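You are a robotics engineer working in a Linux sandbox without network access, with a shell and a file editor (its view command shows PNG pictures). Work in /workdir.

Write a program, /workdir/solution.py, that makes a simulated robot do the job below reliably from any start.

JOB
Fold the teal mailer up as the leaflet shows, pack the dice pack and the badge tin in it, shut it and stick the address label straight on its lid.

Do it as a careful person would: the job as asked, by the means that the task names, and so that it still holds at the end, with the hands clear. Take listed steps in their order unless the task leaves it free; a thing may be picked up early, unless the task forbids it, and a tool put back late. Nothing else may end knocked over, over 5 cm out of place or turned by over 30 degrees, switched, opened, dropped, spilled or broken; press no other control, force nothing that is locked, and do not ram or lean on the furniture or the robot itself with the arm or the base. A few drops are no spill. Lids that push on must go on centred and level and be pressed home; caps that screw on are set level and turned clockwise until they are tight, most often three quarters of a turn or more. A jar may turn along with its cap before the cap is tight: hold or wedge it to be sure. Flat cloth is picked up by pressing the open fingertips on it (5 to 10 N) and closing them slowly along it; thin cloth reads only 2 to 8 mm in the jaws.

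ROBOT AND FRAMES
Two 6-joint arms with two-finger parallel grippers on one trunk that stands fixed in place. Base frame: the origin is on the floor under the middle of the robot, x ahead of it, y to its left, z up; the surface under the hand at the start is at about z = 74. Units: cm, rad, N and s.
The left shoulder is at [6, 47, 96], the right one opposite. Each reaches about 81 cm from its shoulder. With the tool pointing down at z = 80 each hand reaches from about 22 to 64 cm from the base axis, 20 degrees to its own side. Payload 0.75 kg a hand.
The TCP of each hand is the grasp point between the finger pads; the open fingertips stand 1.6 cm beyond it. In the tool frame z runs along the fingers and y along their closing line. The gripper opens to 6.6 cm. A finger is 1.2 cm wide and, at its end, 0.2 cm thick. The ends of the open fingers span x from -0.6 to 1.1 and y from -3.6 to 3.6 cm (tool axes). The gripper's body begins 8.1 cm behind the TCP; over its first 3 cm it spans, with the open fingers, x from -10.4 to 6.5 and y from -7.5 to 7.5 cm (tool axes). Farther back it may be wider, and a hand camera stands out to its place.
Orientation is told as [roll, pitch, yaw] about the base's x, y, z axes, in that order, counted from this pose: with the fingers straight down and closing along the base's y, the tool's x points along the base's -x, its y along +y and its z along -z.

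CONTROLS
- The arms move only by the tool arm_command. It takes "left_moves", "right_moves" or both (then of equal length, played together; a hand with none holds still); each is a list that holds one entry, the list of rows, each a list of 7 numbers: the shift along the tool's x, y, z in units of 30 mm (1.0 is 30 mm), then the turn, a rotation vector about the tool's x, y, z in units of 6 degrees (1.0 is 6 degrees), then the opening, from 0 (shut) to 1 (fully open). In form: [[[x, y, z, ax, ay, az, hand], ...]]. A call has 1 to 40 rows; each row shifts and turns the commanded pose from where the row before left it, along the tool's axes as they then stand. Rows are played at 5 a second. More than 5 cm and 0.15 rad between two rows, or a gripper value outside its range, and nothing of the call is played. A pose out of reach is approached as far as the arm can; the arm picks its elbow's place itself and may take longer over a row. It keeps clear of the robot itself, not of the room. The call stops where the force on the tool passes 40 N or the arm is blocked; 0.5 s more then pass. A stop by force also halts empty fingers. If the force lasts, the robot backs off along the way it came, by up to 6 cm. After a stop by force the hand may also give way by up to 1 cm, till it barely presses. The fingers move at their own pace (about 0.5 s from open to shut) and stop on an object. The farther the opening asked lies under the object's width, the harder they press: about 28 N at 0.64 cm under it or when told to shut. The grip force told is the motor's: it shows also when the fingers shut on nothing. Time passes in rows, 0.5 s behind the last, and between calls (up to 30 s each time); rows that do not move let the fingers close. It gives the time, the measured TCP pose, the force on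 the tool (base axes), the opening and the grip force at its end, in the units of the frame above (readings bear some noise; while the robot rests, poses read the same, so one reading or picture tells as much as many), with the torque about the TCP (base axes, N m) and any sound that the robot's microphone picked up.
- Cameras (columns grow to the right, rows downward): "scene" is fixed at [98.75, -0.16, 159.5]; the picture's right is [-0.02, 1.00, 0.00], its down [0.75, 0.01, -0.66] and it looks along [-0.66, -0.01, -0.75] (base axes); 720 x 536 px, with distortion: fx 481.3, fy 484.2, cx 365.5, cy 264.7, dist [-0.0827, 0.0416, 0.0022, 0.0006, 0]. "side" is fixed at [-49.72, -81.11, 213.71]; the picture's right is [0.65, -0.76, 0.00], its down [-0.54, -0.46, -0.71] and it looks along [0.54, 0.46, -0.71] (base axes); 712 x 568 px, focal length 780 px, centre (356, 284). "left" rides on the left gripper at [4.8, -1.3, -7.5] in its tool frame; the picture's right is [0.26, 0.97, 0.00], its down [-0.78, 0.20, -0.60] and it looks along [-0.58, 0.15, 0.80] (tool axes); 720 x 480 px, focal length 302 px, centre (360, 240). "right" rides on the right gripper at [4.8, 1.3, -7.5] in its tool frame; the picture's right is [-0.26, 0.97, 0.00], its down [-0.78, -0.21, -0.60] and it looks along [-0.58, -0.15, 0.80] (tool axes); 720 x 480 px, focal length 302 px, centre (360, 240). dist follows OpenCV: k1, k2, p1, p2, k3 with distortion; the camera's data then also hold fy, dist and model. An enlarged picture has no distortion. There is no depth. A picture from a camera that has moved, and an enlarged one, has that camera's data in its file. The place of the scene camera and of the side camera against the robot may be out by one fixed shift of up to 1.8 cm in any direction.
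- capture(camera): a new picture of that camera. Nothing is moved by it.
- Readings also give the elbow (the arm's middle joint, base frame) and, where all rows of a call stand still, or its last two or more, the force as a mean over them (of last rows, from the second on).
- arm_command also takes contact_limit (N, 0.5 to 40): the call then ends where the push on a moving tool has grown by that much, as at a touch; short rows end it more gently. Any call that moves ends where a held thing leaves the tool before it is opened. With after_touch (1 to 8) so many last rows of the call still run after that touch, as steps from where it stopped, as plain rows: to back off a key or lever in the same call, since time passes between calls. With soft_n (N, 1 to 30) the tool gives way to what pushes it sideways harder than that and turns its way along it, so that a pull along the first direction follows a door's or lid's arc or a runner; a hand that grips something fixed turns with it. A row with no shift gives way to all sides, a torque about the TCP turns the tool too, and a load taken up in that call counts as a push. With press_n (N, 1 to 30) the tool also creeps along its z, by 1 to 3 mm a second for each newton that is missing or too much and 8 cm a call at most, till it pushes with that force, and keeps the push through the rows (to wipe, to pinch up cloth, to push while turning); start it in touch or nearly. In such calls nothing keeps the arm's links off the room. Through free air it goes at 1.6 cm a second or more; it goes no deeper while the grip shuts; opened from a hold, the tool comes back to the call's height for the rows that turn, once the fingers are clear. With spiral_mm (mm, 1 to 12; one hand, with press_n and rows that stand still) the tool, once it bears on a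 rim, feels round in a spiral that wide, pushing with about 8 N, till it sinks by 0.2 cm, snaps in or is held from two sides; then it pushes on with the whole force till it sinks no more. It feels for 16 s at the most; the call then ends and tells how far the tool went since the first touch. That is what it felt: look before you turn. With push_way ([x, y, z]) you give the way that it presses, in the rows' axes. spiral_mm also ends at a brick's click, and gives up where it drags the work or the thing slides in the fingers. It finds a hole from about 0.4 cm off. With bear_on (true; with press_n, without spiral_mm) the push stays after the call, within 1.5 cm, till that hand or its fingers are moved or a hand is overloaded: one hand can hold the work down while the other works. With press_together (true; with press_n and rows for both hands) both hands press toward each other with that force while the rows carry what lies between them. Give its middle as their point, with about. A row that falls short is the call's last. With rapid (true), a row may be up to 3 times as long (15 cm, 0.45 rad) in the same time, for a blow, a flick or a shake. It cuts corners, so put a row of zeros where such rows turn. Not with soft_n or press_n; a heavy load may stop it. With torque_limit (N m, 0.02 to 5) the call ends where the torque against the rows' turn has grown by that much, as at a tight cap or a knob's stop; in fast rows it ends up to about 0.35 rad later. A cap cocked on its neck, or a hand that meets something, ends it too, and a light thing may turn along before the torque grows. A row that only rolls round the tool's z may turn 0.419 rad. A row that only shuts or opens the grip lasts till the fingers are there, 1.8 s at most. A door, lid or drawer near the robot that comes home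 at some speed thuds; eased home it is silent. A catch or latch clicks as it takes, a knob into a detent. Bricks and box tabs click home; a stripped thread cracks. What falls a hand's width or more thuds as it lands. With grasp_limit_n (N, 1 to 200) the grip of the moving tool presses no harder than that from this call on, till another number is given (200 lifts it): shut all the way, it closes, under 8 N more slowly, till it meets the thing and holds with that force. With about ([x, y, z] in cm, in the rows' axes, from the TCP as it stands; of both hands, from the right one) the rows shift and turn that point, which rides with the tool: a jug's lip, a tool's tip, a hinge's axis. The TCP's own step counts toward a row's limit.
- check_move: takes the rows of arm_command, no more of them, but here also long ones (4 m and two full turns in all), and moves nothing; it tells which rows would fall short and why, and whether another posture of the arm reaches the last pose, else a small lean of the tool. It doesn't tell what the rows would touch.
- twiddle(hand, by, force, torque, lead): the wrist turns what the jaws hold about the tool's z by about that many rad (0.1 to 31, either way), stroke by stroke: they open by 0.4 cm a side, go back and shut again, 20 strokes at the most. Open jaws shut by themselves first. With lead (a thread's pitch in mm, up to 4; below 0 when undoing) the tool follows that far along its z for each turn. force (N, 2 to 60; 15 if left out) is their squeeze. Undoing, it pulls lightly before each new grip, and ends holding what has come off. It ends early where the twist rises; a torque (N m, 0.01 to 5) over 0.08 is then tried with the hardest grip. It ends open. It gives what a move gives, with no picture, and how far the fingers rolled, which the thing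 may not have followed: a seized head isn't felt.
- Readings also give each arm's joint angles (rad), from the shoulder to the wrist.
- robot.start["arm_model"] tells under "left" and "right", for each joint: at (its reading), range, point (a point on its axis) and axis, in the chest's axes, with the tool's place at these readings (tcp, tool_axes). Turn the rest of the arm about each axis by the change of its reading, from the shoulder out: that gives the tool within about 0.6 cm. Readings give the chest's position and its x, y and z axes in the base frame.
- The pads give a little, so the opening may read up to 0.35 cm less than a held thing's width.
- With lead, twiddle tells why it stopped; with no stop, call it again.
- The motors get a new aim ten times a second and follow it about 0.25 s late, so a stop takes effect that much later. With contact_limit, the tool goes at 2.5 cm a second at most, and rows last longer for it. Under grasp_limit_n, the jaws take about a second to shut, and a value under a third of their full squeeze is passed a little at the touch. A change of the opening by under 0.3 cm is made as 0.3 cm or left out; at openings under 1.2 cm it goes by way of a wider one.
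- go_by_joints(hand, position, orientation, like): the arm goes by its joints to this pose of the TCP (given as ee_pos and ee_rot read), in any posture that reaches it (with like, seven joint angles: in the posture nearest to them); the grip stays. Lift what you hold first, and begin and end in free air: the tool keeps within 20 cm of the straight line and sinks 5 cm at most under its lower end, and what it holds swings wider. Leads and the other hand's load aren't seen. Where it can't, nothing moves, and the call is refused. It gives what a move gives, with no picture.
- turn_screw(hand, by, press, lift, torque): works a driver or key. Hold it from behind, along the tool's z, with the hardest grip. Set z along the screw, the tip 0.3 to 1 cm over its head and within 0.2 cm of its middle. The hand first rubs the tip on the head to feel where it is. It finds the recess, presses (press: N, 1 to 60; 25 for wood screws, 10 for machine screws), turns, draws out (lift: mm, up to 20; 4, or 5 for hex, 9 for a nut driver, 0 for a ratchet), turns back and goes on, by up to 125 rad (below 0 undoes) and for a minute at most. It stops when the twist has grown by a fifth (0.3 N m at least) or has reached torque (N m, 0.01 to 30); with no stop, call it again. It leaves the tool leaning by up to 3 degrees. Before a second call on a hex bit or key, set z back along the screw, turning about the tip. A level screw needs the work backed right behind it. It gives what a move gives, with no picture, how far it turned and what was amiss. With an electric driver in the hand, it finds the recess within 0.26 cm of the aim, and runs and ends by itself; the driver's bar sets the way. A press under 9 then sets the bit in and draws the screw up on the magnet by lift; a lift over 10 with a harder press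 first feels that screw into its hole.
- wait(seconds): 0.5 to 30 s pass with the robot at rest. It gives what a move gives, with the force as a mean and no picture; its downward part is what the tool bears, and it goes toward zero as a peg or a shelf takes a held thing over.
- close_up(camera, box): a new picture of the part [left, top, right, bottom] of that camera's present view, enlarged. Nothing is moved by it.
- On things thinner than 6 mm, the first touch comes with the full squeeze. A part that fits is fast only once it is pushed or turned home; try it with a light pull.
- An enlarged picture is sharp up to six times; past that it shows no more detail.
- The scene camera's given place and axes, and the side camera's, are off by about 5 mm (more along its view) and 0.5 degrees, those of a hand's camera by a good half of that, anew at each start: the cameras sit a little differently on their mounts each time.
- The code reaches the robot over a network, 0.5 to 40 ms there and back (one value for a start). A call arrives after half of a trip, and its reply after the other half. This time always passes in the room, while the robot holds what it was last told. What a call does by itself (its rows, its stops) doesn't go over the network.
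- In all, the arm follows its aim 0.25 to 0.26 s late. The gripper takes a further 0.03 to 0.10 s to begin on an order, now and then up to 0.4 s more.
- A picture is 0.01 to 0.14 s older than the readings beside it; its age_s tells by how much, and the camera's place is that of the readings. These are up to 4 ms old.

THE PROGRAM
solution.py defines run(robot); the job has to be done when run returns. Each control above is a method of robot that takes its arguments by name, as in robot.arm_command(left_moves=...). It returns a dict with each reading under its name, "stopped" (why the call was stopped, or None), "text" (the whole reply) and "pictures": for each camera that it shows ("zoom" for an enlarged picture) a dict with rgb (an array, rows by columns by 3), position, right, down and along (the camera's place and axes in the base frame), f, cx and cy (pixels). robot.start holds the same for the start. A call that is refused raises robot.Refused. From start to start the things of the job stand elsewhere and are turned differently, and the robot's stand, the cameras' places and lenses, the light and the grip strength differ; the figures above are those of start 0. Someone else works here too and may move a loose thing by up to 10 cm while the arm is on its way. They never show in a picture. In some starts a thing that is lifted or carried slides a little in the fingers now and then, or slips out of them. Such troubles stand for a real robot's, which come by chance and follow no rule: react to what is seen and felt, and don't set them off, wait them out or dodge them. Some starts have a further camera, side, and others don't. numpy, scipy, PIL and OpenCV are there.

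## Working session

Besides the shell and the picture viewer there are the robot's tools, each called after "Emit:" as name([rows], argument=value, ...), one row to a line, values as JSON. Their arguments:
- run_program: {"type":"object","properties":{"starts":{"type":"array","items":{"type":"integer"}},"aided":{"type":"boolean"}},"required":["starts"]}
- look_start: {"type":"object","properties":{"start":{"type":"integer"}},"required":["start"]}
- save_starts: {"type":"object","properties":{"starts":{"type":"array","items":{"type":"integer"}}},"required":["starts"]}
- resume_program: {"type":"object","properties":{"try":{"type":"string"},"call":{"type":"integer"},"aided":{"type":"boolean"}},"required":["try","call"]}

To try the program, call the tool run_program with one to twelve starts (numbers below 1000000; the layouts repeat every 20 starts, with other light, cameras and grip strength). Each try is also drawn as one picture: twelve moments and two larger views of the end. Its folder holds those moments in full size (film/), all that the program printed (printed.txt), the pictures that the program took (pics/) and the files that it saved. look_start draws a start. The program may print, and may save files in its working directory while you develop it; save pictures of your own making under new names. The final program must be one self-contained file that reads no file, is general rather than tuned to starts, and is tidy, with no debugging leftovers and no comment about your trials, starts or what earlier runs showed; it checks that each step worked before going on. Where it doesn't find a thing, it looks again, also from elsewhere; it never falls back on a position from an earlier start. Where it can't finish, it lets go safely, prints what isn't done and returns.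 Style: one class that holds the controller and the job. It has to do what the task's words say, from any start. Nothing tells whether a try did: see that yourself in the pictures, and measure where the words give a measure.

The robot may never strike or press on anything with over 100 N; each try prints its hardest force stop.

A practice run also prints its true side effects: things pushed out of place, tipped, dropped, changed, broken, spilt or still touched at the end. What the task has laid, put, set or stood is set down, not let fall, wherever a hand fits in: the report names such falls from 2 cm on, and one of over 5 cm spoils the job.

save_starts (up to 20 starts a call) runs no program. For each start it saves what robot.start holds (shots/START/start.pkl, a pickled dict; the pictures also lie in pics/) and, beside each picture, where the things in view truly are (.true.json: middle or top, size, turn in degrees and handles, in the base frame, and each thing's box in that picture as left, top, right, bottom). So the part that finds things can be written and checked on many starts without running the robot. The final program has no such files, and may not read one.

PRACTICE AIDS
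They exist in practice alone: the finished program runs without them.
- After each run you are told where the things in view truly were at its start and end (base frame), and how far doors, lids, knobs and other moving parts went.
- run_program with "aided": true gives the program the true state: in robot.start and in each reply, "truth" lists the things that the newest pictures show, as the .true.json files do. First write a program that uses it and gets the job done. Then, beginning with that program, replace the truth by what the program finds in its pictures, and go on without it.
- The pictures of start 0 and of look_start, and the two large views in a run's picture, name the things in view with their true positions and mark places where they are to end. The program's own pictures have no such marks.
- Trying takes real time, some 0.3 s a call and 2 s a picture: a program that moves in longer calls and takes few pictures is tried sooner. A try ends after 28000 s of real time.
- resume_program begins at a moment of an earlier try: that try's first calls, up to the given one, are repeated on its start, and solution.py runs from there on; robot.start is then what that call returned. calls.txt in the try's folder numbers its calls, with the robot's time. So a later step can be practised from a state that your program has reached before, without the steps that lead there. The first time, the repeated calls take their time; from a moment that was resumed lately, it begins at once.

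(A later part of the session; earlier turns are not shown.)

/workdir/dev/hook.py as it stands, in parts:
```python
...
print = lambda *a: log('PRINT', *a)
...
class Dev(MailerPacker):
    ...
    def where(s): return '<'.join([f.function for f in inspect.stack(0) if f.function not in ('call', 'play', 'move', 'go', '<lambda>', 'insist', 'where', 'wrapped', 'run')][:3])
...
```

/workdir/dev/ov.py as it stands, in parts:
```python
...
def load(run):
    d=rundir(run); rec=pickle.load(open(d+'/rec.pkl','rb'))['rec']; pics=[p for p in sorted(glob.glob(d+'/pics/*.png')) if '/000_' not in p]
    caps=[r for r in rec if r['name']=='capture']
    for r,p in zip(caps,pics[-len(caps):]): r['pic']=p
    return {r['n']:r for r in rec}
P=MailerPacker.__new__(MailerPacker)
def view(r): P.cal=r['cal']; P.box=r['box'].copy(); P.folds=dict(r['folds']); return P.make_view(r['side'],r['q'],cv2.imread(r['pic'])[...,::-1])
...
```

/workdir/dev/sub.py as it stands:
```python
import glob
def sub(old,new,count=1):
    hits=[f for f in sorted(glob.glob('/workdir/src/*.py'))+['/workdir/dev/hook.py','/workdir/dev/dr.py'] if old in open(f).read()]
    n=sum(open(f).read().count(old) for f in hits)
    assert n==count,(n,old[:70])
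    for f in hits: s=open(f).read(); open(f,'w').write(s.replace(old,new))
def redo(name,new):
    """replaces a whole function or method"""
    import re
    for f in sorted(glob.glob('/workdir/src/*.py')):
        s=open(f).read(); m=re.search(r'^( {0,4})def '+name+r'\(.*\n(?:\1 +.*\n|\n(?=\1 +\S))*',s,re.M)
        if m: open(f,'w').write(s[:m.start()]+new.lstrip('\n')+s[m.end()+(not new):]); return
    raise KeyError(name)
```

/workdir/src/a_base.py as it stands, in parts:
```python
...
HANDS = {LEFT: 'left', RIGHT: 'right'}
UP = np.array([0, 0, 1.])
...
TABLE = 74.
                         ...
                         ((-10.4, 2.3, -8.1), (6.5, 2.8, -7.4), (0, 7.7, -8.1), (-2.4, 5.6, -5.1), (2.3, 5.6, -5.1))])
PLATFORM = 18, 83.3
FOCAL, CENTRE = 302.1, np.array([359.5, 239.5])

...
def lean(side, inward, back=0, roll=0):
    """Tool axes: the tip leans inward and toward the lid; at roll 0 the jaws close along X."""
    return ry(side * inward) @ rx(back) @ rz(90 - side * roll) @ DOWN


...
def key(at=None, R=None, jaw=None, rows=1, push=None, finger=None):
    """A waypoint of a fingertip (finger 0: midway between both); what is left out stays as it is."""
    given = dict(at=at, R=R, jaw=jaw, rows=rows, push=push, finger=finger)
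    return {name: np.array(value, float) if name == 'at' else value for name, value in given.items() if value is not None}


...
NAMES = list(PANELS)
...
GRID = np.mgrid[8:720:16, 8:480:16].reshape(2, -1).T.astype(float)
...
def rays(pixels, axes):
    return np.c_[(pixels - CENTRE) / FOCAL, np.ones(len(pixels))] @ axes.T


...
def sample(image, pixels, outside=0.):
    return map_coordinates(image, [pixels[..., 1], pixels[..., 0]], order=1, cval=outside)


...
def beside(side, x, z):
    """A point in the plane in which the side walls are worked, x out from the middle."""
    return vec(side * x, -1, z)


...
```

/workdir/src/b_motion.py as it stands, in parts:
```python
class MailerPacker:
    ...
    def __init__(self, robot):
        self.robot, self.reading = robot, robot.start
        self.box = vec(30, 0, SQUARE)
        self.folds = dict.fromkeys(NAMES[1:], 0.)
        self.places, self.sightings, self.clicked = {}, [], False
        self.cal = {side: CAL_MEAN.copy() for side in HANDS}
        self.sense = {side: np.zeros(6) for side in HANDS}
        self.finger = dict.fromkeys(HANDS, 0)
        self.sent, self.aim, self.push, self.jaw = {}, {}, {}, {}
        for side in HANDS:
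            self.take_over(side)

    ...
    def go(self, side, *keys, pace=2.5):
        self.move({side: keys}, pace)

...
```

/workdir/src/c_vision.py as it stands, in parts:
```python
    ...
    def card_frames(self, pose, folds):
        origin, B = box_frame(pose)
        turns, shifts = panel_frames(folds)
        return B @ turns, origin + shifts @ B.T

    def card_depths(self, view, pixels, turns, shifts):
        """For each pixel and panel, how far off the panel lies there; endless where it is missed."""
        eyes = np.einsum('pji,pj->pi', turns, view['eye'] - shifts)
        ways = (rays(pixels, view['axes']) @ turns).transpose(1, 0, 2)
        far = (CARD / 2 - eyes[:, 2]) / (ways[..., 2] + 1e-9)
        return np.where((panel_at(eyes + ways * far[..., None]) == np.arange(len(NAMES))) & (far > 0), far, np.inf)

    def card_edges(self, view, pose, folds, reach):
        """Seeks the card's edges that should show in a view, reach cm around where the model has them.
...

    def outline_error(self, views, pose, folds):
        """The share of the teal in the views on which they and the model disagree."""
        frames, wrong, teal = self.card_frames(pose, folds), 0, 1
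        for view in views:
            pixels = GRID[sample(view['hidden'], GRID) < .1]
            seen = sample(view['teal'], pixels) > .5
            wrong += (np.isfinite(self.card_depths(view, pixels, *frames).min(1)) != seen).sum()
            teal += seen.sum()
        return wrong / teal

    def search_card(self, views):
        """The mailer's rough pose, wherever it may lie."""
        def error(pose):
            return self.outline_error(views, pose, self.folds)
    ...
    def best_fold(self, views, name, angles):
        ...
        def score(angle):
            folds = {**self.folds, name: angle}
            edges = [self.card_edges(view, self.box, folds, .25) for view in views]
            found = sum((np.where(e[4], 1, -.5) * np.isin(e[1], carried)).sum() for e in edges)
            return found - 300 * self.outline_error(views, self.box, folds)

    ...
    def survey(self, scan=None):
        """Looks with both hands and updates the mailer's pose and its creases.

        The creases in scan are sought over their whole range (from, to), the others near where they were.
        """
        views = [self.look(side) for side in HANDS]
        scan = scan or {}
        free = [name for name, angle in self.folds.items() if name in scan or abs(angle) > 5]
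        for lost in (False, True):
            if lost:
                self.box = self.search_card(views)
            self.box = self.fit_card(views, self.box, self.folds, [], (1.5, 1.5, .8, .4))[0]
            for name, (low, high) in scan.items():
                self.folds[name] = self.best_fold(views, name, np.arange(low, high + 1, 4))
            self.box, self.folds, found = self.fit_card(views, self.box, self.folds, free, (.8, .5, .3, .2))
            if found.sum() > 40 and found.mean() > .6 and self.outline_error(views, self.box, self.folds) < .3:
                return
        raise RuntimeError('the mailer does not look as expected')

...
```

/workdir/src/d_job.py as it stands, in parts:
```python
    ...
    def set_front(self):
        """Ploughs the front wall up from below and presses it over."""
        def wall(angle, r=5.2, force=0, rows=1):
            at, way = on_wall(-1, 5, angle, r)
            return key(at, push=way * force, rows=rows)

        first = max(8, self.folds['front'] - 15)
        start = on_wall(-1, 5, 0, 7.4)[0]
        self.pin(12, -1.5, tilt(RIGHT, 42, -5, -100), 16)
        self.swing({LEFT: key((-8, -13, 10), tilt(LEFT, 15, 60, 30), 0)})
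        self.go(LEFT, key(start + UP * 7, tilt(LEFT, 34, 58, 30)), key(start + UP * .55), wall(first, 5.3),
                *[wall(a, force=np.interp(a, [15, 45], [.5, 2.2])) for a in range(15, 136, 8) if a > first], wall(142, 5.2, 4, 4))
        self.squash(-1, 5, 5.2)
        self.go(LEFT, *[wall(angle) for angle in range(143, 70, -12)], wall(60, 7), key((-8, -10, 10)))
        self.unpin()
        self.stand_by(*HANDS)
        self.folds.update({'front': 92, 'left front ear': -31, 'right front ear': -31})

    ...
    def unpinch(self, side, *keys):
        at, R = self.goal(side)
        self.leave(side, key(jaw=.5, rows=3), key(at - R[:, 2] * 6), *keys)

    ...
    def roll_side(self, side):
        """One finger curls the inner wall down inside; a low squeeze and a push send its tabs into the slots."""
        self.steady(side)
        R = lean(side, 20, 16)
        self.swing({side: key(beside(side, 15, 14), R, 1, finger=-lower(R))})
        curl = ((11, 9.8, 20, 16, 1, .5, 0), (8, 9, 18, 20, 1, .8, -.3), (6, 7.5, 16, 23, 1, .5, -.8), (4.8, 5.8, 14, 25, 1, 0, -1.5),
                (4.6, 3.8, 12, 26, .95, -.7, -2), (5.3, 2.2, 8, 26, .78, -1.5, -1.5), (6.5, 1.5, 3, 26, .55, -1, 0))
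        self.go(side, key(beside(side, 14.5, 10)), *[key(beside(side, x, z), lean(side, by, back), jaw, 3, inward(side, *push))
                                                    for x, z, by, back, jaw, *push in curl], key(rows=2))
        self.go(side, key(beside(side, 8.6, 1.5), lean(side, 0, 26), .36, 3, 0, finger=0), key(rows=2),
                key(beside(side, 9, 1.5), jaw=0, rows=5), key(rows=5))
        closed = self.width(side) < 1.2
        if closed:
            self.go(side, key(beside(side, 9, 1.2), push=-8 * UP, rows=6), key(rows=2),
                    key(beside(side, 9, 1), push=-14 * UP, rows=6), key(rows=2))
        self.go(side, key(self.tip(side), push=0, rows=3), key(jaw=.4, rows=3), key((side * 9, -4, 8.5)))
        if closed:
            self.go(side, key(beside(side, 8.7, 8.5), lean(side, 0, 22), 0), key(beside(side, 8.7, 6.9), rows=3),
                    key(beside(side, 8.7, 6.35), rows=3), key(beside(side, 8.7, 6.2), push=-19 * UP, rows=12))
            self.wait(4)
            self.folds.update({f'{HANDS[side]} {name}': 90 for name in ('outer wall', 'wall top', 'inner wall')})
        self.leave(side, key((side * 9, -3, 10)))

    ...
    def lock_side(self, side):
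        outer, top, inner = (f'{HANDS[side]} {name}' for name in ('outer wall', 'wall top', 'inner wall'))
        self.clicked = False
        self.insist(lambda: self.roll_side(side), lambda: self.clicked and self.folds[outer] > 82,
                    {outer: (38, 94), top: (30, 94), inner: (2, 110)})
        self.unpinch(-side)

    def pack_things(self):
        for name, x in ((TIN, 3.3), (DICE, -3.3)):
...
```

```bash
cd /workdir && cat dev/hook.py; cat dev/m; cat dev/dr.py | head -80; ls runs/056_start14; dev/l | tail -60
```

```text
# ---- development wrapper (never in the final build)
import base64, copy, pickle, time, traceback, inspect
LOG = open('log.txt', 'w')
def log(*a):
    LOG.write(' '.join(str(np.round(x, 1).tolist()) if isinstance(x, (np.ndarray, float, list)) else str(x) for x in a).replace(',', '').replace('-0.0', '0') + '\n'); LOG.flush()
print = lambda *a: log('PRINT', *a)
def short(n): return ''.join(w[0] for w in {'front': 'front wall', 'back': 'back wall', 'tuck': 'tuck flap'}.get(n, n.replace(' wing', ' lid wing')).split())
AB = {short(n): n for n in NAMES[1:]}
KEEP = ('box', 'folds', 'places', 'clicked', 'cal', 'sense', 'finger', 'sent', 'aim', 'push', 'jaw', 'gauge', 'T', 'TF', 'shown')
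class Dev(MailerPacker):
    n = 0; gauge = None; fmax = 0
    def __init__(s, robot):
        s.T = {}; s.TF = {}; s.shown = {}; s.rec = []; s.marks = {}; s.pics = 0; s.t0 = time.process_time()
        super().__init__(robot)
        if STATE:
            s.__dict__.update(pickle.loads(base64.b64decode(STATE))); s.sightings = [1, 2]
    def state(s): return copy.deepcopy({k: getattr(s, k) for k in KEEP} | {'n': s.n})
    def where(s): return '<'.join([f.function for f in inspect.stack(0) if f.function not in ('call', 'play', 'move', 'go', '<lambda>', 'insist', 'where', 'wrapped', 'run')][:3])
    def call(s, name, **a):
        r = super().call(name, **a); s.n += 1
        for t in r.get('truth', []):
            s.T[t['name']] = t
            if 'now' in t: s.TF[AB.get(''.join(w[0] for w in t['name'][12:].split()), t['name'])] = t['now']
        if 'click' in r['text']: log(s.n, 'CLICK', s.where())
        elif 'heard' in r['text']: log(s.n, [l for l in r['text'].split('\n') if 'heard' in l], s.where())
        if r['stopped']: log(s.n, 'STOP', r['stopped'][:150], s.where())
        s.rec.append(dict(n=s.n, name=name, where=s.where(), t=s.reading['clock'], w=[s.width(k) for k in HANDS], F=[s.reading[h + '_ft_force'] for h in HANDS.values()], tip=[s.tip(k) for k in HANDS], goal=[s.goal(k)[0] for k in HANDS]))
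        return r
    def true_box(s):
        m = s.T.get('teal mailer')
        return None if m is None else vec(*m['centre'][:2], np.radians(m['yaw']))
    def look(s, side):
        v = super().look(side)
        s.rec[-1].update(side=side, q=v['q'], cal=copy.deepcopy(s.cal), box=s.box.copy(), folds=dict(s.folds), TF=dict(s.TF), T=copy.deepcopy({k: t for k, t in s.T.items() if 'now' not in t}), gauge=s.gauge)
        return v
    def fit_arms(s, sightings):
        g = super().fit_arms(sightings); b = s.true_box()
        if b is not None: s.gauge = s.box - b
        log(s.n, 'cal agree %.2f' % g, 'edges', [int(v['edges'][4].sum()) for v in sightings[-1][1]], 'box', s.box * [1, 1, 57.3], 'gauge', None if b is None else s.gauge * [1, 1, 57.3])
        if VERBOSE:
            for k in HANDS: log('   ', np.degrees(s.cal[k][:6]), s.cal[k][6:12] * 10, np.degrees(s.cal[k][12:]))
        return g
    def fit_card(s, views, *a):
        r = super().fit_card(views, *a); s.quality = (int(r[2].sum()), int(100 * r[2].sum() / max(1, len(r[2]))), int(100 * s.outline_error(views, r[0], r[1]))); return r
    def survey(s, scan=None):
        try: super().survey(scan)
        finally:
            s.rec[-1].update(scan=scan, after=(s.box.copy(), dict(s.folds))); b = s.true_box()
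            out = []
            for k, v in s.folds.items():
                t = s.TF.get(k, np.nan if b is None else 0); old = s.shown.get(k, (0, 0))
                if k in (scan or {}) or abs(v - old[0]) > 5 or abs(t - old[1]) > 5: out.append('%s %.0f/%.0f' % (short(k), v, t)); s.shown[k] = (v, t)
            log(s.n, s.rec[-3]['where'].split('<')[-1][:12] if len(s.rec) > 2 else '', s.box * [1, 1, 57.3] if b is None or s.gauge is None else (s.box - b - s.gauge) * [1, 1, 57.3], *s.quality, '|', *out)
    def find_thing(s, view, name, floor):
        met, p = super().find_thing(view, name, floor); t = s.T.get(name); s.rec[-1].update(thing=name, floor=floor)
        e = '' if p is None else p * [1, 1, 57.3] if t is None or s.gauge is None else vec(*(p[:2] - t['centre'][:2] - s.gauge[:2]), 0 if name == TIN else (np.degrees(p[2]) - t['yaw'] + 90) % 180 - 90)
        log(s.n, ' ', name.split()[-1], 'met %.2f' % met, e); return met, p
    def see_label(s):
        m, Q = super().see_label(); log(s.n, 'label off', m - LABEL_SPOT, float(np.degrees(Q[1, 0]))); return m, Q
    def stages(s):
        def wrap(i, name, f):
            def wrapped():
                s.marks[i] = s.state(); log(f'== {i} {name} @{s.n} t={s.reading["clock"]:.0f} cpu={time.process_time() - s.t0:.0f}')
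                f()
            return name, wrapped
        return [wrap(i, *st) for i, st in enumerate(super().stages())][FIRST:LAST + 1]
    def withdraw(s):
        s.marks.setdefault('w%d' % s.n, s.state()); s.marks.setdefault(LAST + 1, s.state()); super().withdraw()
def run(robot):
    d = Dev(robot)
    try: d.run()
    except Exception: log('EXC', traceback.format_exc()[-700:])
    finally:
        log('END', d.n, 't', d.reading['clock']); pickle.dump(dict(rec=d.rec, marks=d.marks), open('rec.pkl', 'wb'))
#!/usr/bin/env python3
import sys,glob,cv2,numpy as np,os
# usage: m run cols scale [crop=x0,y0,x1,y1] names...
d=sorted(glob.glob('/workdir/runs/*'))[-1] if sys.argv[1]=='.' else glob.glob(f'/workdir/runs/{sys.argv[1]}*')[0]
cols=int(sys.argv[2]); w=int(sys.argv[3]); args=sys.argv[4:]; crop=None
if args[0].startswith('crop='): crop=list(map(int,args.pop(0)[5:].split(',')))
a=[]
for n in args:
    for f in sorted(glob.glob(f'{d}/{n}*.png' if '/' in n else f'{d}/pics/{n}*.png')):
        im=cv2.imread(f)
        if crop: im=im[crop[1]:crop[3],crop[0]:crop[2]]
        hh=a[0].shape[0] if a else int(w*im.shape[0]/im.shape[1])
        im=cv2.resize(im,(w,hh),interpolation=cv2.INTER_AREA if w<im.shape[1] else cv2.INTER_CUBIC); cv2.putText(im,os.path.basename(f)[:-4],(3,14),0,.5,(0,0,255),1); a.append(im)
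while len(a)%cols: a.append(a[0]*0)
cv2.imwrite('/workdir/v/a.png',np.vstack([np.hstack(a[i:i+cols]) for i in range(0,len(a),cols)]))
# dry run of the final program with perfect perception: joint limits and clearances.  dr.py layout|all [lim] [first last]
import sys,glob,json,inspect
from scipy.spatial import cKDTree
SRC=''.join(open(f).read() for f in sorted(glob.glob('/workdir/src/*.py'))); exec(SRC); SRC=SRC.split('\n')
LIM=float(sys.argv[2]) if len(sys.argv)>2 else .5
def _box(x,y,z,d=.8):
    g=np.stack(np.meshgrid(*[np.linspace(a,b,max(2,int(abs(b-a)/d)+1)) for a,b in(x,y,z)],indexing='ij'),-1); m=np.ones(g.shape[:3],bool); m[1:-1,1:-1,1:-1]=0; return g[m]
FING=np.vstack([_box((-.18-.33*e,.8+.22*e),(.06*e,.25+.3*e),(1.6-d,1.6-d),.8) for d in np.arange(1.2,9.7,.6) for e in[min(d,6.7)]])
BODY={s:dict(rail=_box((-1.8,1.8),(-7.5,7.5),(-10.8,-8.1)),body=_box((-3,3),(-3,3),(-23,-10.8),1.5),cam=_box((2,6.5),(1.28*s-1.5,1.28*s+1.5),(-10.5,-7.4)),big=np.vstack([_box((-10.4,-6),(-2.3,2.3),(-13,-8.1)),_box((-6,-2),(-2,2),(-14,-11))])) for s in HANDS}
def pts(s,g): F=FING+[0,g*3.3,0]; return dict(fing=np.vstack([F,F*[1,-1,1]]),**BODY[s])
from scipy.ndimage import distance_transform_edt
DT=[distance_transform_edt(CHART!=i).astype(np.float32)/20 for i in range(len(NAMES))]
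def short(n): return ''.join(w[0] for w in n.split()) if ' ' in n else n
BUSY=dict(raise_back='left wing,lid,tuck,back,left back ear,right back ear,right wing',set_back='left wing,lid,tuck,back,right wing',raise_front='front,left front ear',set_front='front',fold_ear='ear',take_side='wall',pry_side='wall',raise_side='wall',crease_side='wall',roll_side='wall',carry='',fold_wing='wing',crease_tuck='tuck',shut_lid='lid,tuck,wing')
AFTER=dict(set_back={'back':89},raise_back={'back':70},raise_front={'front':18,'left front ear':20})
class R_:
    Refused=KeyError
    start={h+k:v for h in HANDS.values() for k,v in(('_ee_pos',[30,0,100]),('_ee_rot',[0,0,0]),('_width',6.),('_joint angles',[0]*7))}
class Dry(MailerPacker):
    def call(s,name,**k): return dict(stopped=None,text='')
    def joints(s,side): return s.aim.get(side,np.zeros(6))
    def width(s,side):
        st=[f.function for f in inspect.stack(0)]
        return 4. if 'pick' in st or 'put' in st else .5
    def park(s):
        for side in HANDS: s.aim[side]=arm_joints(side,vec(32,-26*side,101),DOWN); s.push[side]=np.zeros(3); s.jaw[side]=1
    def withdraw(s): pass
    def look(s,side): return None
    def search_card(s,v): return s.L['teal mailer'].copy()
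    def free_edges(s,v,p): return [0,0,0,0,np.ones(99)]
    def look(s,side): return {}
    def fit_arms(s,si): s.box=s.box if len(si)>1 else s.L['teal mailer'].copy(); return 1
    def survey(s,scan=None): pass
    def squash(s,end,x,r): s.go(LEFT,key(on_wall(end,x,158,r)[0]))
    def find_thing(s,v,name,floor):
        st=[f.function for f in inspect.stack(0)]
        if 'look_inside' in st: return 1,s.box.copy()
        if 'see_label' in st: return 1,s.box+[*(box_frame(s.box)[1]@LABEL_SPOT)[:2],0]
        return 1,s.places.get(name,s.L[name]).copy()
    def insist(s,step,done,scan=None,tries=4):
        if done(): return
        step(); n=getattr(step,'__name__',''); s.folds.update(AFTER.get(n,{})); s.clicked=True
        for k,v in (scan or {}).items():
            if 'outer' in k and v==(0,40): s.folds[k]=12
        if not done(): print('NOT DONE',n,scan)
    def play(s,steps):
        st=[f for f in inspect.stack(0) if f.function not in('play','move','go','swing','<lambda>','<dictcomp>','<listcomp>')]; names=[f.function for f in st]
        busy=[BUSY[n] for n in names if n in BUSY]; busy=busy[0].split(',') if busy and 'stand_by' not in names and 'pin' not in names and 'steady' not in names else []
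        o,B=box_frame(s.box); turns,shifts=panel_frames(s.folds); n=max(map(len,steps.values())); best={}
        def note(k,v,i):
            if v<best.get(k,(LIM,))[0]: best[k]=(round(float(v),1),i)
        fo,FB=box_frame(s.L[LABEL])
        for i in list(range(0,n,2))+[n-1]:
            W={}
            for side in HANDS:
                q,g=steps[side][min(i,len(steps[side])-1)][:2] if side in steps else (s.aim[side],s.jaw[side]); p,R=s.tool(side,q); W[side]={k:P@R.T+p for k,P in pts(side,g).items()}
                if side not in steps: continue
                h=HANDS[side][0]
                for k,P in W[side].items():
                    m=.4 if k=='fing' else 0
                    note(f'{h}.{k}/table',P[:,2].min()+m,i); X=P@B.T+o
                    note(f'{h}.{k}/platform',np.hypot(np.maximum(X[:,0]-18,0),np.maximum(X[:,2]-83.3,0)).min(),i)
                    note(f'{h}.{k}/leaflet',np.hypot(np.maximum(60.5+.25*(X[:,2]-74)-X[:,0],0),np.maximum(abs(X[:,1]+7)-20,0)).min(),i)
                    note(f'{h}.{k}/feeder',np.linalg.norm(np.maximum(abs((X-fo)@FB-[0,4.8,3.75])-[6,5.9,3.75],0),axis=1).min(),i)
                    if not {'pick','put','pack','move_aside'}&set(names):
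                        for t in(DICE,TIN):
                            c=s.places.get(t,s.L[t]); note(f'{h}.{k}/{t[:4]}',np.hypot(np.maximum(np.linalg.norm(X[:,:2]-c[:2],axis=1)-3,0),np.maximum(P[:,2]-1.8,0)).min(),i)
                    if 'carry' in names or 'drag' in names and 'way_to' in SRC[st[0].lineno-1]: continue
                    for j,nm in enumerate(NAMES):
                        if k=='fing' and ('pinch' in names or 'unpinch' in names) or any(b and b in nm for b in busy) or abs(turns[j][2,2])>.99 and shifts[j][2]<.2: continue
                        Q=(P-shifts[j])@turns[j]; c=np.clip(np.round((Q[:,:2]+30)*20),0,1199).astype(int); note(f'{h}.{k}/{short(nm)}',np.hypot(DT[j][c[:,1],c[:,0]],Q[:,2]-.15).min()-.15+m,i)
            T=cKDTree(np.vstack(list(W[LEFT].values()))); note('hands',T.query(np.vstack(list(W[RIGHT].values())),distance_upper_bound=3)[0].min()-.4,i)
        out=[f'{k}={v}@{i}' for k,(v,i) in best.items()]
        for side,p in steps.items():
            Q=np.array([x[0] for x in p]); h=HANDS[side][0]; room=np.minimum(Q-Q_LOW,Q_HIGH-Q).min(0)
            out+=[f'{h}q{j}room={room[j]:.2f}' for j in range(6) if room[j]<.12]+[f'{h}sing={Q[:,4].min():.2f}']*int(Q[:,4].min()<.28)+[f'{h}elbow={Q[:,2].min():.2f}']*int(Q[:,2].min()<.55)
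            d=abs(np.diff(np.vstack([s.aim[side],Q]),axis=0)).max(); out+=[f'{h}jump={d:.2f}']*int(d>.35)
            s.lead(side,p)
        s.rows+=n+3; out=[o for o in out if not o.startswith(tuple(IGNORE))]
        line=f"{'<'.join(names[:2])}:{st[0].lineno}"
calls.txt
film
film.png
log.txt
pics
printed.txt
rec.pkl
solution.py
/workdir/runs/056_start14
== 5 folding the left ears @142 t=363 cpu=0
155 fold_ears [0 0 0.7] 265 95 7 | bw 82/83 lfe -0/93 lbe 89/89
162 fold_ears [0.1 0 0.8] 260 98 8 | lfe 95/98 lbe 89/89
== 6 raising the left wall @162 t=420 cpu=6
168 pry_side [0.1 0 0.8] 258 98 8 | low 12/13
175 leave [0.0 -0.1 1.2] 270 96 8 | low 48/48
183 leave [0.1 -0.1 0.1] 301 97 8 | low 46/48 lwt 46/42
== 7 locking the left wall @183 t=471 cpu=10
187 CLICK roll_side<lock_side<<module>
192 STOP stopped in row 7 (left hand): the force on the tool passed its limit at 40 N (the readings are from after the stop); the commanded pose is now the mea swing<stand_by<leave
PRINT Trying again: the arm stopped: stopped in row 7 (left hand): the force on the tool passed its limit at 40 N (the readings are from after the stop); the commanded pose is now the measured one
199 lock_side [-0.1 0.1 0.4] 372 87 12 | bw 88/88 lfe 93/90 low 86/90 lwt 73/73 liw 113/106
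== 8 folding the right ears @201 t=529 cpu=16
206 module> [0.2 0.4 0.3] 274 95 15 | lwt 62/73
217 fold_ears [0.2 0.2 0.7] 294 93 14 | lfe 100/90 rfe -1/92 rbe 86/85
224 fold_ears [0.1 0.2 0] 277 93 14 | lfe 106/90 lwt 54/73 rfe 95/94 rbe 86/85
== 9 raising the right wall @224 t=589 cpu=24
230 pry_side [0.2 0.2 0.7] 268 95 14 | row 12/12
237 leave [0.1 0.2 0.2] 286 90 14 | low 91/90 liw 107/107 row 49/90
240 module> [0.1 0.1 0.0] 195 89 10 | lwt 47/74
248 leave [0.2 0.2 0.7] 261 91 14 | row 48/51 rwt 41/40
== 10 locking the right wall @248 t=647 cpu=29
253 CLICK roll_side<lock_side<<module>
259 leave [0.3 0.2 0.8] 244 89 12 | row 91/90 rwt 46/95 riw 90/85
== 11 packing @261 t=695 cpu=33
263   tin met 0.95 [0.0 0 0.0]
266   tin met 0.99 [0.0 0 0.0]
274   tin met 0.97 [0.2 0 0.0]
278 look_inside [0.2 0.0 0.6] 448 92 19 |
280   pack met 0.91 [-0.1 0 0.8]
283   pack met 0.99 [0 0 0.0]
291   pack met 0.95 [0.1 0.2 0.2]
295 look_inside [0.2 0.1 0.4] 421 90 26 | fw 87/89 lwt 38/74 rfe 101/90 riw 95/86
== 12 folding the wings @295 t=768 cpu=36
305 leave [0.2 -0.2 0.7] 324 91 43 | lbe 82/90 llw 102/100 lwt 23/74
PRINT Trying again: the mailer does not look as expected
312 fold_wings [0.2 0.1 -0.1] 491 93 29 | lfe 101/90 llw 101/100 lwt 30/74 liw 114/105 rfe 108/90
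322 leave [0.2 0.1 0.1] 296 91 42 | liw 124/105 rlw 100/100 rwt 33/94
PRINT Trying again: the mailer does not look as expected
329 fold_wings [0.1 0 0.2] 521 93 32 | lwt 47/74 liw 139/105 rlw 101/100 riw 104/86
PRINT Not done: folding the wings shutting the lid sticking the label on (the mailer does not look as expected).
END 333 t 875.2
```

```bash
cd /workdir && sed -n 183,200p runs/056_start14/calls.txt | cut -c1-220; ls runs/056_start14/film; python3 - <<'E'
import pickle,numpy as np
np.set_printoptions(precision=1,suppress=True)
r=pickle.load(open('runs/056_start14/rec.pkl','rb'))['rec']
for x in r:
    if 183<=x['n']<=194 or 249<=x['n']<=258: print(x['n'],x['where'],round(x['t']),np.round(x['w'],2),np.array(x['F']).ravel(),np.array(x['tip']).ravel(),np.array(x['goal']).ravel())
E
```

```text
183 471.4 s capture
184 475.9 s arm_command
185 481.5 s arm_command
186 485.0 s arm_command
187 488.8 s arm_command
188 492.2 s arm_command
189 496.8 s arm_command
190 501.3 s wait
191 503.1 s arm_command
192 505.1 s arm_command
193 508.4 s arm_command
194 512.0 s arm_command
195 513.0 s go_by_joints
196 515.0 s go_by_joints
197 518.6 s arm_command
198 518.6 s capture
199 518.7 s capture
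200 527.4 s arm_command
00_0s.png
01_47s.png
02_73s.png
03_126s.png
04_164s.png
05_210s.png
06_271s.png
07_342s.png
08_431s.png
09_571s.png
10_709s.png
11_875s.png
183 look<look<survey 471 [6.6 0.2] [10.3 -4.6 -3.1  0.2 -0.3 14.9] [-14.9  -7.1  16.    5.5  -5.4   3.7] [-15.   -7.   16.    5.7  -5.5   3.6]
184 swing<roll_side<lock_side 476 [6.6 0.2] [-4.7  5.3  1.3 -0.7  0.2 14. ] [-15.   -1.1  14.    5.6  -5.5   3.7] [-15.   -1.   14.    5.7  -5.6   3.6]
185 roll_side<lock_side<<module> 482 [3.6 0.2] [-7.6  9.   4.9 -0.7  0.4 14.5] [-6.7 -0.8  1.6  5.6 -5.5  3.7] [-6.5 -1.   1.5  5.7 -5.6  3.6]
186 roll_side<lock_side<<module> 485 [0.9 0.2] [  8.5 -11.4  -6.5  -1.2  -1.1  15.5] [-9.1 -0.7  1.8  5.6 -5.4  3.7] [-9.  -1.   1.5  5.7 -5.6  3.6]
187 roll_side<lock_side<<module> 489 [0.8 0.2] [ 0.4  4.3 22.8  0.  -0.1 14.4] [-9.1 -0.8  1.5  5.6 -5.4  3.7] [-9.  -1.   1.   5.7 -5.6  3.6]
188 roll_side<lock_side<<module> 492 [2.6 0.2] [  7.6 -11.3  -6.    0.2  -0.7  13.8] [-9.  -4.   8.7  5.6 -5.5  3.7] [-9.  -4.   8.5  5.7 -5.6  3.6]
189 roll_side<lock_side<<module> 497 [0.  0.2] [ 7.5 -6.2 23.2  0.5  1.  14.4] [-8.8 -1.3  6.   5.6 -5.5  3.7] [-8.7 -1.   6.2  5.7 -5.6  3.6]
190 wait<roll_side<lock_side 501 [0.  0.2] [ 7.1 -6.  22.8 -0.4  0.  14.6] [-8.8 -1.4  5.9  5.6 -5.5  3.7] [-8.7 -1.   6.2  5.7 -5.6  3.6]
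191 leave<roll_side<lock_side 503 [0.  0.2] [ 13.  -19.3 -17.8  -5.3  -1.9  17.8] [-9.2 -3.3  8.7  5.  -6.1  4.1] [-9.  -3.  10.   5.7 -5.6  3.6]
192 swing<stand_by<leave 505 [6.5 0.2] [-5.9  9.2 -0.7  1.3  4.9  0.6] [-8.8 -8.  10.1  1.9 -9.4  4.5] [-15.   -7.   16.    5.7  -5.6   3.6]
193 withdraw<withdraw<lock_side 508 [6.5 0.2] [ 1.6  0.3 -7.2  1.6  1.5  5.5] [-10.6  -8.3  22.9   1.8  -8.6   5.4] [-8.8 -8.  10.1  5.7 -5.6  3.6]
194 withdraw<withdraw<lock_side 512 [6.5 1.5] [ 2.2 -1.2 -6.4  2.8  1.4 -6.1] [-10.6  -8.3  23.1   4.4  -8.5  20.6] [-8.8 -8.  10.1  1.8 -8.6  5.4]
249 swing<roll_side<lock_side 652 [0.8 6.5] [ 2.6  0.9 13.2 -7.  -7.1  2.4] [-8.9 -1.2  3.7 14.9 -1.  13.9] [-8.5 -1.3  3.8 15.  -1.  14. ]
250 roll_side<lock_side<<module> 657 [0.8 3.6] [ 2.   0.4 14.3 -5.  -9.5  4.9] [-8.9 -1.2  3.7  6.5 -0.7  1.6] [-8.5 -1.3  3.8  6.5 -1.   1.5]
251 roll_side<lock_side<<module> 661 [0.8 0.8] [-0.4  4.3 14.9  6.6 10.2 -5.9] [-8.8 -1.3  3.7  9.  -0.6  1.8] [-8.5 -1.3  3.8  9.  -1.   1.5]
252 roll_side<lock_side<<module> 665 [0.8 0.9] [ 0.5  3.  15.   0.4 -2.9 26.2] [-8.8 -1.3  3.7  9.  -0.6  1.6] [-8.5 -1.3  3.8  9.  -1.   1. ]
253 roll_side<lock_side<<module> 668 [0.8 2.6] [ 0.6  1.5 14.8  6.1 12.5 -6.3] [-8.8 -1.3  3.7  8.9 -4.   8.5] [-8.5 -1.3  3.8  9.  -4.   8.5]
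254 roll_side<lock_side<<module> 673 [0.8 0. ] [ 1.4  2.8 13.   6.4  5.2 28. ] [-8.8 -1.3  3.7  8.8 -0.8  6.2] [-8.5 -1.3  3.8  8.7 -1.   6.2]
255 wait<roll_side<lock_side 677 [0.8 0. ] [ 1.1  2.  14.1  4.9  4.5 27.6] [-8.8 -1.3  3.7  8.7 -0.9  6.2] [-8.5 -1.3  3.8  8.7 -1.   6.2]
256 leave<roll_side<lock_side 679 [0.8 0. ] [ 1.9  2.7 14.4  7.6 11.6 -5.3] [-8.8 -1.3  3.7  8.9 -2.9  9.9] [-8.5 -1.3  3.8  9.  -3.  10. ]
257 swing<stand_by<leave 684 [0.8 6.6] [ 0.5  2.7 14.3  9.3  7.7 -2. ] [-8.8 -1.3  3.7 15.  -6.7 15.9] [-8.5 -1.3  3.8 15.1 -6.9 16. ]
258 look<look<survey 684 [0.8 6.6] [ 0.5  2.7 14.3  9.3  7.7 -2. ] [-8.8 -1.3  3.7 15.  -6.7 15.9] [-8.5 -1.3  3.8 15.1 -6.9 16. ]
```

```bash
cd /workdir && python3 dev/ov.py 056 155 217 305
```

```text
(no output)
```

View /workdir/v/a.png

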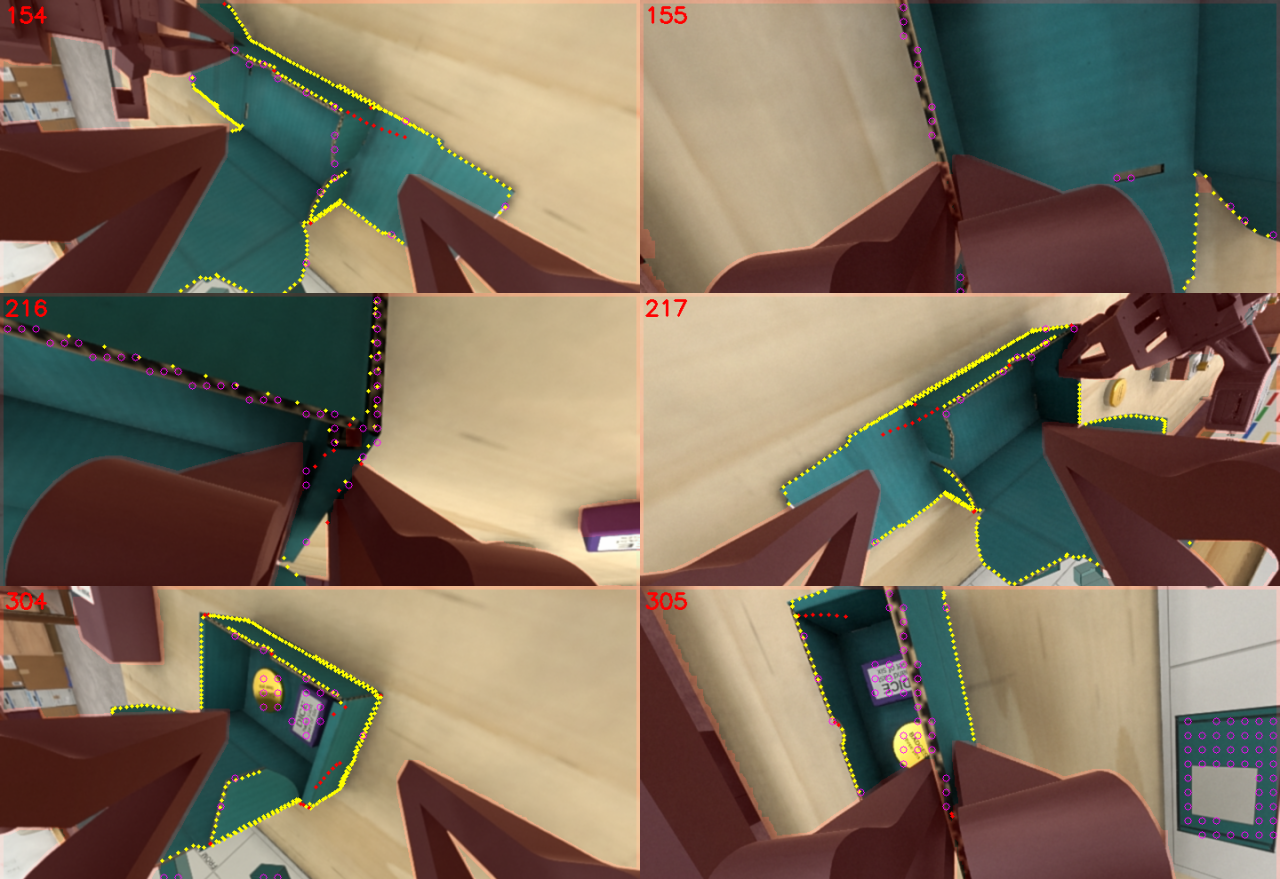

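```bash
cd /workdir && cat > /tmp/t1.py <<'E'
import sys; sys.path.insert(0,'dev')
from ov import *
R=load('056')
for n,name in ((155,'left front ear'),(217,'right front ear'),(162,'left front ear')):
    views=[view(R[n-1]),view(R[n])]; P.box,P.folds=R[n]['after']; P.folds=dict(P.folds)
    i=NAMES.index(name); out=[]
    for a in range(-10,111,6):
        f={**P.folds,name:a}; E=[P.card_edges(v,P.box,f,.25) for v in views]
        ok=sum((e[4]&(e[1]==i)).sum() for e in E); no=sum((~e[4]&(e[1]==i)).sum() for e in E)
        out.append(f'{a}:{ok}/{no}/{300*P.outline_error(views,P.box,f):.0f}')
    print(n,R[n]['TF'].get(name),*out)
E
python3 /tmp/t1.py
```

```text
155 93.2 -10:0/0/23 -4:5/9/23 2:11/9/23 8:5/9/23 14:5/8/23 20:5/8/23 26:6/7/23 32:5/7/23 38:3/9/23 44:3/9/23 50:3/9/23 56:3/9/23 62:4/7/23 68:4/7/23 74:5/6/23 80:5/6/23 86:9/0/23 92:8/0/23 98:7/0/23 104:4/2/23 110:3/3/23
217 91.7 -10:0/10/44 -4:11/10/44 2:10/10/44 8:4/10/44 14:3/10/44 20:3/9/44 26:4/8/44 32:3/8/44 38:3/8/44 44:3/8/44 50:3/8/44 56:3/8/44 62:3/8/44 68:3/8/44 74:3/8/44 80:4/5/44 86:7/1/44 92:5/1/44 98:5/0/44 104:5/0/44 110:3/2/44
162 98.1 -10:0/0/27 -4:3/9/27 2:11/9/27 8:5/9/27 14:5/8/27 20:5/8/27 26:5/8/27 32:4/8/27 38:4/8/27 44:3/9/27 50:3/9/27 56:3/9/27 62:3/8/27 68:4/7/27 74:4/7/27 80:5/6/27 86:6/4/27 92:8/0/27 98:7/0/27 104:5/1/27 110:4/2/27
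```

```bash
cd /workdir && python3 - <<'E'
import sys; sys.path.insert(0,'dev')
from sub import *
sub("np.where(e[4], 1, -.5)","np.where(e[4], 1, -1.5)")
redo('outline_error','''
    def outline_error(self, views, pose, folds):
        """The share of the teal before the leaflet on which the views and the model disagree."""
        frames, wrong, teal = self.card_frames(pose, folds), 0, 1
        for view in views:
            pixels = GRID[sample(view['hidden'], GRID) < .1]
            covered = np.isfinite(self.card_depths(view, pixels, *frames).min(1))
            near = rays(pixels, view['axes']) @ [view['eye'][2] - TABLE, 0, LEAFLET - view['eye'][0]] < 0
            seen = (sample(view['teal'], pixels) > .5) & (near | covered)
            wrong += (covered != seen).sum()
            teal += seen.sum()
        return wrong / teal
''')
sub("PLATFORM = 18, 83.3\n","PLATFORM, LEAFLET = (18, 83.3), 61\n")
sub("self.places, self.sightings, self.clicked = {}, [], False","self.places, self.sightings, self.locked, self.clicked = {}, [], set(), False")
sub("if name in scan or abs(angle) > 5]","if name in scan or abs(angle) > 5 and name not in self.locked]")
sub("self.folds) < .3:","self.folds) < .45:")
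sub("KEEP = ('box',","KEEP = ('locked', 'box',")
sub("""            self.go(side, key(beside(side, 8.7, 8.5), lean(side, 0, 22), 0), key(beside(side, 8.7, 6.9), rows=3),
                    key(beside(side, 8.7, 6.35), rows=3), key(beside(side, 8.7, 6.2), push=-19 * UP, rows=12))
""","""            self.go(side, key(beside(side, 8.8, 8.5), lean(side, 0, 22, 90), 0), key(beside(side, 8.8, 6.9), rows=3),
                    key(beside(side, 8.8, 6.35), rows=3), key(beside(side, 8.8, 6.2), push=-17 * UP, rows=12))
""")
sub("""        self.unpinch(-side)

    def pack_things""","""        self.locked |= {name for name in NAMES if name.startswith(HANDS[side]) and 'wing' not in name}
        self.folds.update(dict.fromkeys(self.locked, 90))
        self.unpinch(-side)

    def pack_things""")
E
python3 dev/dr.py 14 .5 6,7,8,9,10 2>&1 | cut -c1-200 | tail -30; sed -n 80,100p dev/dr.py
```

```text
14 take_side<raise_side:1007 26 l.big/tuck=0.4@24
14 leave<raise_side:499 14 l.big/tuck=0.4@2
14 crease_side<insist:1026 22 l.big/tuck=0.4@12 l.big/lid=0.4@20
14 leave<crease_side:499 14 l.big/lid=0.4@0 l.big/tuck=0.5@4
14 roll_side<insist:1040 25 l.fing/front=0.3@22
14 roll_side<insist:1042 15 l.fing/front=0.3@0 l.fing/lfe=0.3@10
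14 roll_side<insist:1046 16 l.fing/front=0.3@15 l.fing/lfe=0.3@0
14 roll_side<insist:1048 10 l.fing/front=0.3@4 l.fing/lfe=0.3@0
14 take_side<raise_side:1007 26 r.big/tuck=0.4@24
14 leave<raise_side:499 14 r.big/tuck=0.4@2
14 crease_side<insist:1026 22 r.big/tuck=0.4@12 r.big/lid=0.4@20
14 leave<crease_side:499 14 r.big/lid=0.4@0 r.big/tuck=0.5@4
14 roll_side<insist:1040 25 r.fing/front=0.3@22
14 roll_side<insist:1042 15 r.fing/front=0.3@0 r.fing/rfe=0.3@10
14 roll_side<insist:1046 16 r.fing/front=0.3@15 r.fing/rfe=0.3@0
14 roll_side<insist:1048 10 r.fing/front=0.3@4 r.fing/rfe=0.3@0
14 roll_side<insist:1050 34 rq5room=0.12
14 leave<roll_side:499 5 rq5room=0.12
rows 1053
        line=f"{'<'.join(names[:2])}:{st[0].lineno}"
        if out and (line,tuple(o.split('=')[0] for o in out)) not in SEEN: SEEN.add((line,tuple(o.split('=')[0] for o in out))); print(s.layout,line,n,*out)
SEEN=set(); IGNORE=['l.fing/front','r.fing/front','l.fing/lfe','r.fing/rfe','l.big/lid','r.big/lid','l.big/lw','r.big/rw','l.big/tuck','r.big/tuck']*(len(sys.argv)>4)
def layout(i):
    T={t['name']:t for f in glob.glob(f'/workdir/shots/{i}/pics/*.true.json') for j in[json.load(open(f))] for t in (j if isinstance(j,list) else j['things'])}
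    return {n:vec(*T[n]['centre'][:2],np.radians(T[n]['yaw'])) for n in('teal mailer',DICE,TIN,LABEL)}
for i in (range(20) if sys.argv[1]=='all' else map(int,sys.argv[1].split(','))):
    d=Dry(R_()); d.L=layout(i); d.layout=i; d.rows=0; chosen=list(map(int,sys.argv[3].split(','))) if len(sys.argv)>3 else range(99); real=d.play
    for j,(name,f) in enumerate(d.stages()):
        d.play=real if j in chosen else (lambda steps:[d.lead(k,p[-1:]) for k,p in steps.items()])
        try: f()
        except RuntimeError as e: print(i,'FAIL',name,e,[f.function for f in inspect.trace(0)][1:6]); break
print('rows',d.rows)
```

```bash
cd /workdir && sed -i 's/lean(side, 0, 22, 90), 0), key(beside(side, 8.8, 6.9)/lean(side, 0, 22, 72), 0), key(beside(side, 8.8, 6.9)/' src/d_job.py && dev/mk 7 99 056
```

```text
056_start14 call 183
```

Emit:
resume_program(try="056_start14", call=183, aided=true)

```text
start 14: the program ran to its end; ended at 999 s after 179 calls; force stops 1, the hardest at 40 N; side effects: none; picture: runs/057_start14/film.png
truly, at the start (base frame, cm): teal mailer middle [32.6, 1.7, 74.1], turned -103.0 degrees; dice pack middle [39.8, 39.2, 74.9], turned -36.0 degrees; teal mailer inside top [33.0, 1.7, 74.3], turned -103.0 degrees; badge tin middle [49.3, 39.2, 74.8], turned -11.0 degrees; address label middle [34.6, -36.4, 81.5], turned -88.0 degrees; teal mailer right back ear middle [38.1, -11.1, 74.1], turned to 0.0 degrees (shut 90.0, open 0.0); teal mailer right outer wall middle [29.9, -10.3, 74.1], turned to -0.0 degrees (shut 90.0, open 0.0); teal mailer right wall top middle [29.2, -13.5, 74.1], turned to 0.0 degrees (shut 90.0, open 0.0); teal mailer right inner wall middle [28.5, -16.6, 74.1], turned to 0.0 degrees (shut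 90.0, open 0.0); teal mailer back wall middle [40.7, -0.1, 74.1], turned to -0.0 degrees (shut 90.0, open 0.0); teal mailer right front ear middle [22.1, -7.6, 74.1], turned to -0.0 degrees (shut 90.0, open 0.0); teal mailer right lid wing middle [46.5, -12.0, 74.1], turned to 0.0 degrees (shut 90.0, open 0.0); teal mailer left inner wall middle [36.6, 20.1, 74.1], turned to 0.0 degrees (shut 90.0, open 0.0); teal mailer left wall top middle [35.9, 17.0, 74.1], turned to 0.0 degrees (shut 90.0, open 0.0); teal mailer lid middle [48.7, -1.8, 74.1], turned to -0.0 degrees (shut 90.0, open 0.0); teal mailer front wall middle [24.4, 3.5, 74.1], turned to 0.0 degrees (shut 90.0, open 0.0)
truly, at the end (base frame, cm): teal mailer middle [35.9, 1.2, 74.1], turned -95.0 degrees; dice pack middle [36.0, 4.6, 75.2], turned 175.0 degrees; teal mailer inside top [36.3, 1.1, 74.3], turned -95.0 degrees; badge tin middle [35.7, -1.8, 75.1], turned -74.0 degrees; address label middle [36.1, -2.2, 83.5], turned -93.0 degrees; label feeder middle [39.4, -36.3, 77.7], turned -88.0 degrees; teal mailer left lid wing middle [36.3, 9.0, 81.3], turned to 99.8 degrees (shut 90.0, open 0.0); teal mailer left wall top middle [36.7, 10.2, 80.0], turned to 91.1 degrees (shut 90.0, open 0.0); teal mailer tuck flap middle [30.8, 1.6, 87.8], turned to -12.8 degrees (shut 90.0, open 0.0); teal mailer right lid wing middle [35.0, -6.6, 81.2], turned to 99.6 degrees (shut 90.0, open 0.0); teal mailer right wall top middle [35.2, -7.8, 80.0], turned to 92.1 degrees (shut 90.0, open 0.0); teal mailer left front ear middle [33.7, 10.4, 77.0], turned to 89.5 degrees (shut 90.0, open 0.0); teal mailer left outer wall middle [36.7, 10.5, 77.1], turned to 89.5 degrees (shut 90.0, open 0.0); teal mailer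 left inner wall middle [36.7, 9.8, 77.1], turned to 88.2 degrees (shut 90.0, open 0.0); teal mailer left back ear middle [39.7, 9.9, 76.9], turned to 89.5 degrees (shut 90.0, open 0.0); teal mailer right outer wall middle [35.2, -8.2, 77.1], turned to 89.5 degrees (shut 90.0, open 0.0)
truly, parts that move: teal mailer right back ear turns from 90 (shut) to 0 (open) degrees: 0 at the start, -36.2 to 160.7 on the way, 89.5 at the end; teal mailer right outer wall turns from 90 (shut) to 0 (open) degrees: -0 at the start, -0 to 90.5 on the way, 89.5 at the end; teal mailer right wall top turns from 90 (shut) to 0 (open) degrees: 0 at the start, 0 to 99 on the way, 92.1 at the end; teal mailer right inner wall turns from 90 (shut) to 0 (open) degrees: 0 at the start, 0 to 111.1 on the way, 87.2 at the end; teal mailer back wall turns from 90 (shut) to 0 (open) degrees: -0 at the start, -0 to 91.3 on the way, 91.3 at the end; teal mailer right front ear turns from 90 (shut) to 0 (open) degrees: -0 at the start, -30.3 to 162.4 on the way, 89.5 at the end; teal mailer right lid wing turns from 90 (shut) to 0 (open) degrees: 0 at the start, 0 to 172 on the way, 99.6 at the end; teal mailer left inner wall turns from 90 (shut) to 0 (open) degrees: 0 at the start, 0 to 109.7 on the way, 88.2 at the end
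```

```bash
cd /workdir && dev/l
```

```text
/workdir/runs/057_start14
== 7 locking the left wall @183 t=471 cpu=0
189 CLICK roll_side<lock_side<<module>
194 leave [0.0 0.1 0.9] 251 93 4 | bw 88/88 lfe 94/90 low 91/90 lwt 93/91 liw 93/88
== 8 folding the right ears @196 t=523 cpu=2
201 module> [0.2 0.2 -0.1] 242 87 7 | rfe -31/-30
212 fold_ears [0.3 0.2 0.5] 302 96 8 | rfe 98/93 rbe 94/92
== 9 raising the right wall @212 t=564 cpu=6
218 pry_side [0.2 0.2 0.2] 303 96 8 | row 11/12
225 leave [0.2 0.3 0.4] 307 93 8 | row 49/90
228 module> [0.2 0.1 0.1] 200 90 6 |
236 leave [0.1 0.2 0.5] 263 95 8 | rfe 92/92 row 48/54 rwt 37/37
== 10 locking the right wall @236 t=620 cpu=11
242 CLICK roll_side<lock_side<<module>
247 leave [0.2 0.1 0.2] 285 92 8 | rbe 84/90 row 91/90 rwt 93/92 riw 93/87
== 11 packing @249 t=673 cpu=14
251   tin met 0.95 [0.0 0 0.0]
254   tin met 0.99 [0.0 0.0 0.0]
262   tin met 0.97 [0.2 0.1 0.0]
266 look_inside [0.1 0.0 0.1] 433 94 11 | rbe 90/90
268   pack met 0.92 [0 -0.1 0.7]
271   pack met 1.00 [0 0 0.2]
279   pack met 0.98 [0.1 0.1 -0.3]
283 look_inside [0.1 0.0 0.0] 414 93 19 |
== 12 folding the wings @283 t=746 cpu=17
293 leave [0.2 -0.1 -0.3] 336 90 29 | llw 102/100
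305 leave [0.1 0.3 -0.1] 277 83 29 | rlw 101/100
== 13 shutting the lid @305 t=815 cpu=20
314 leave [0.2 0 -0.1] 317 89 15 | tf 41/43
318 STOP stopped in row 25 (left hand): the force on the tool passed its limit at 40 N (the readings are from after the stop); the commanded pose is now the me shut_lid<shut<<module>
PRINT Trying again: the arm stopped: stopped in row 25 (left hand): the force on the tool passed its limit at 40 N (the readings are from after the stop); the commanded pose is now the measured one
325 shut [0.1 0.1 0.9] 393 90 33 | l 33/34 tf 30/-18
338 leave [0.2 0.0 0.7] 440 84 29 | l 94/54 tf 85/-12
== 14 sticking the label on @338 t=933 cpu=28
340   label met 0.00 
342   label met 0.98 [0.1 0.1 -0.7]
344   label met 0.93 [0.2 0.2 -0.3]
358   label met 0.54 [25.1 -10.1 83.1]
PRINT Not done: sticking the label on (the label is not on the lid).
END 362 t 998.7
```

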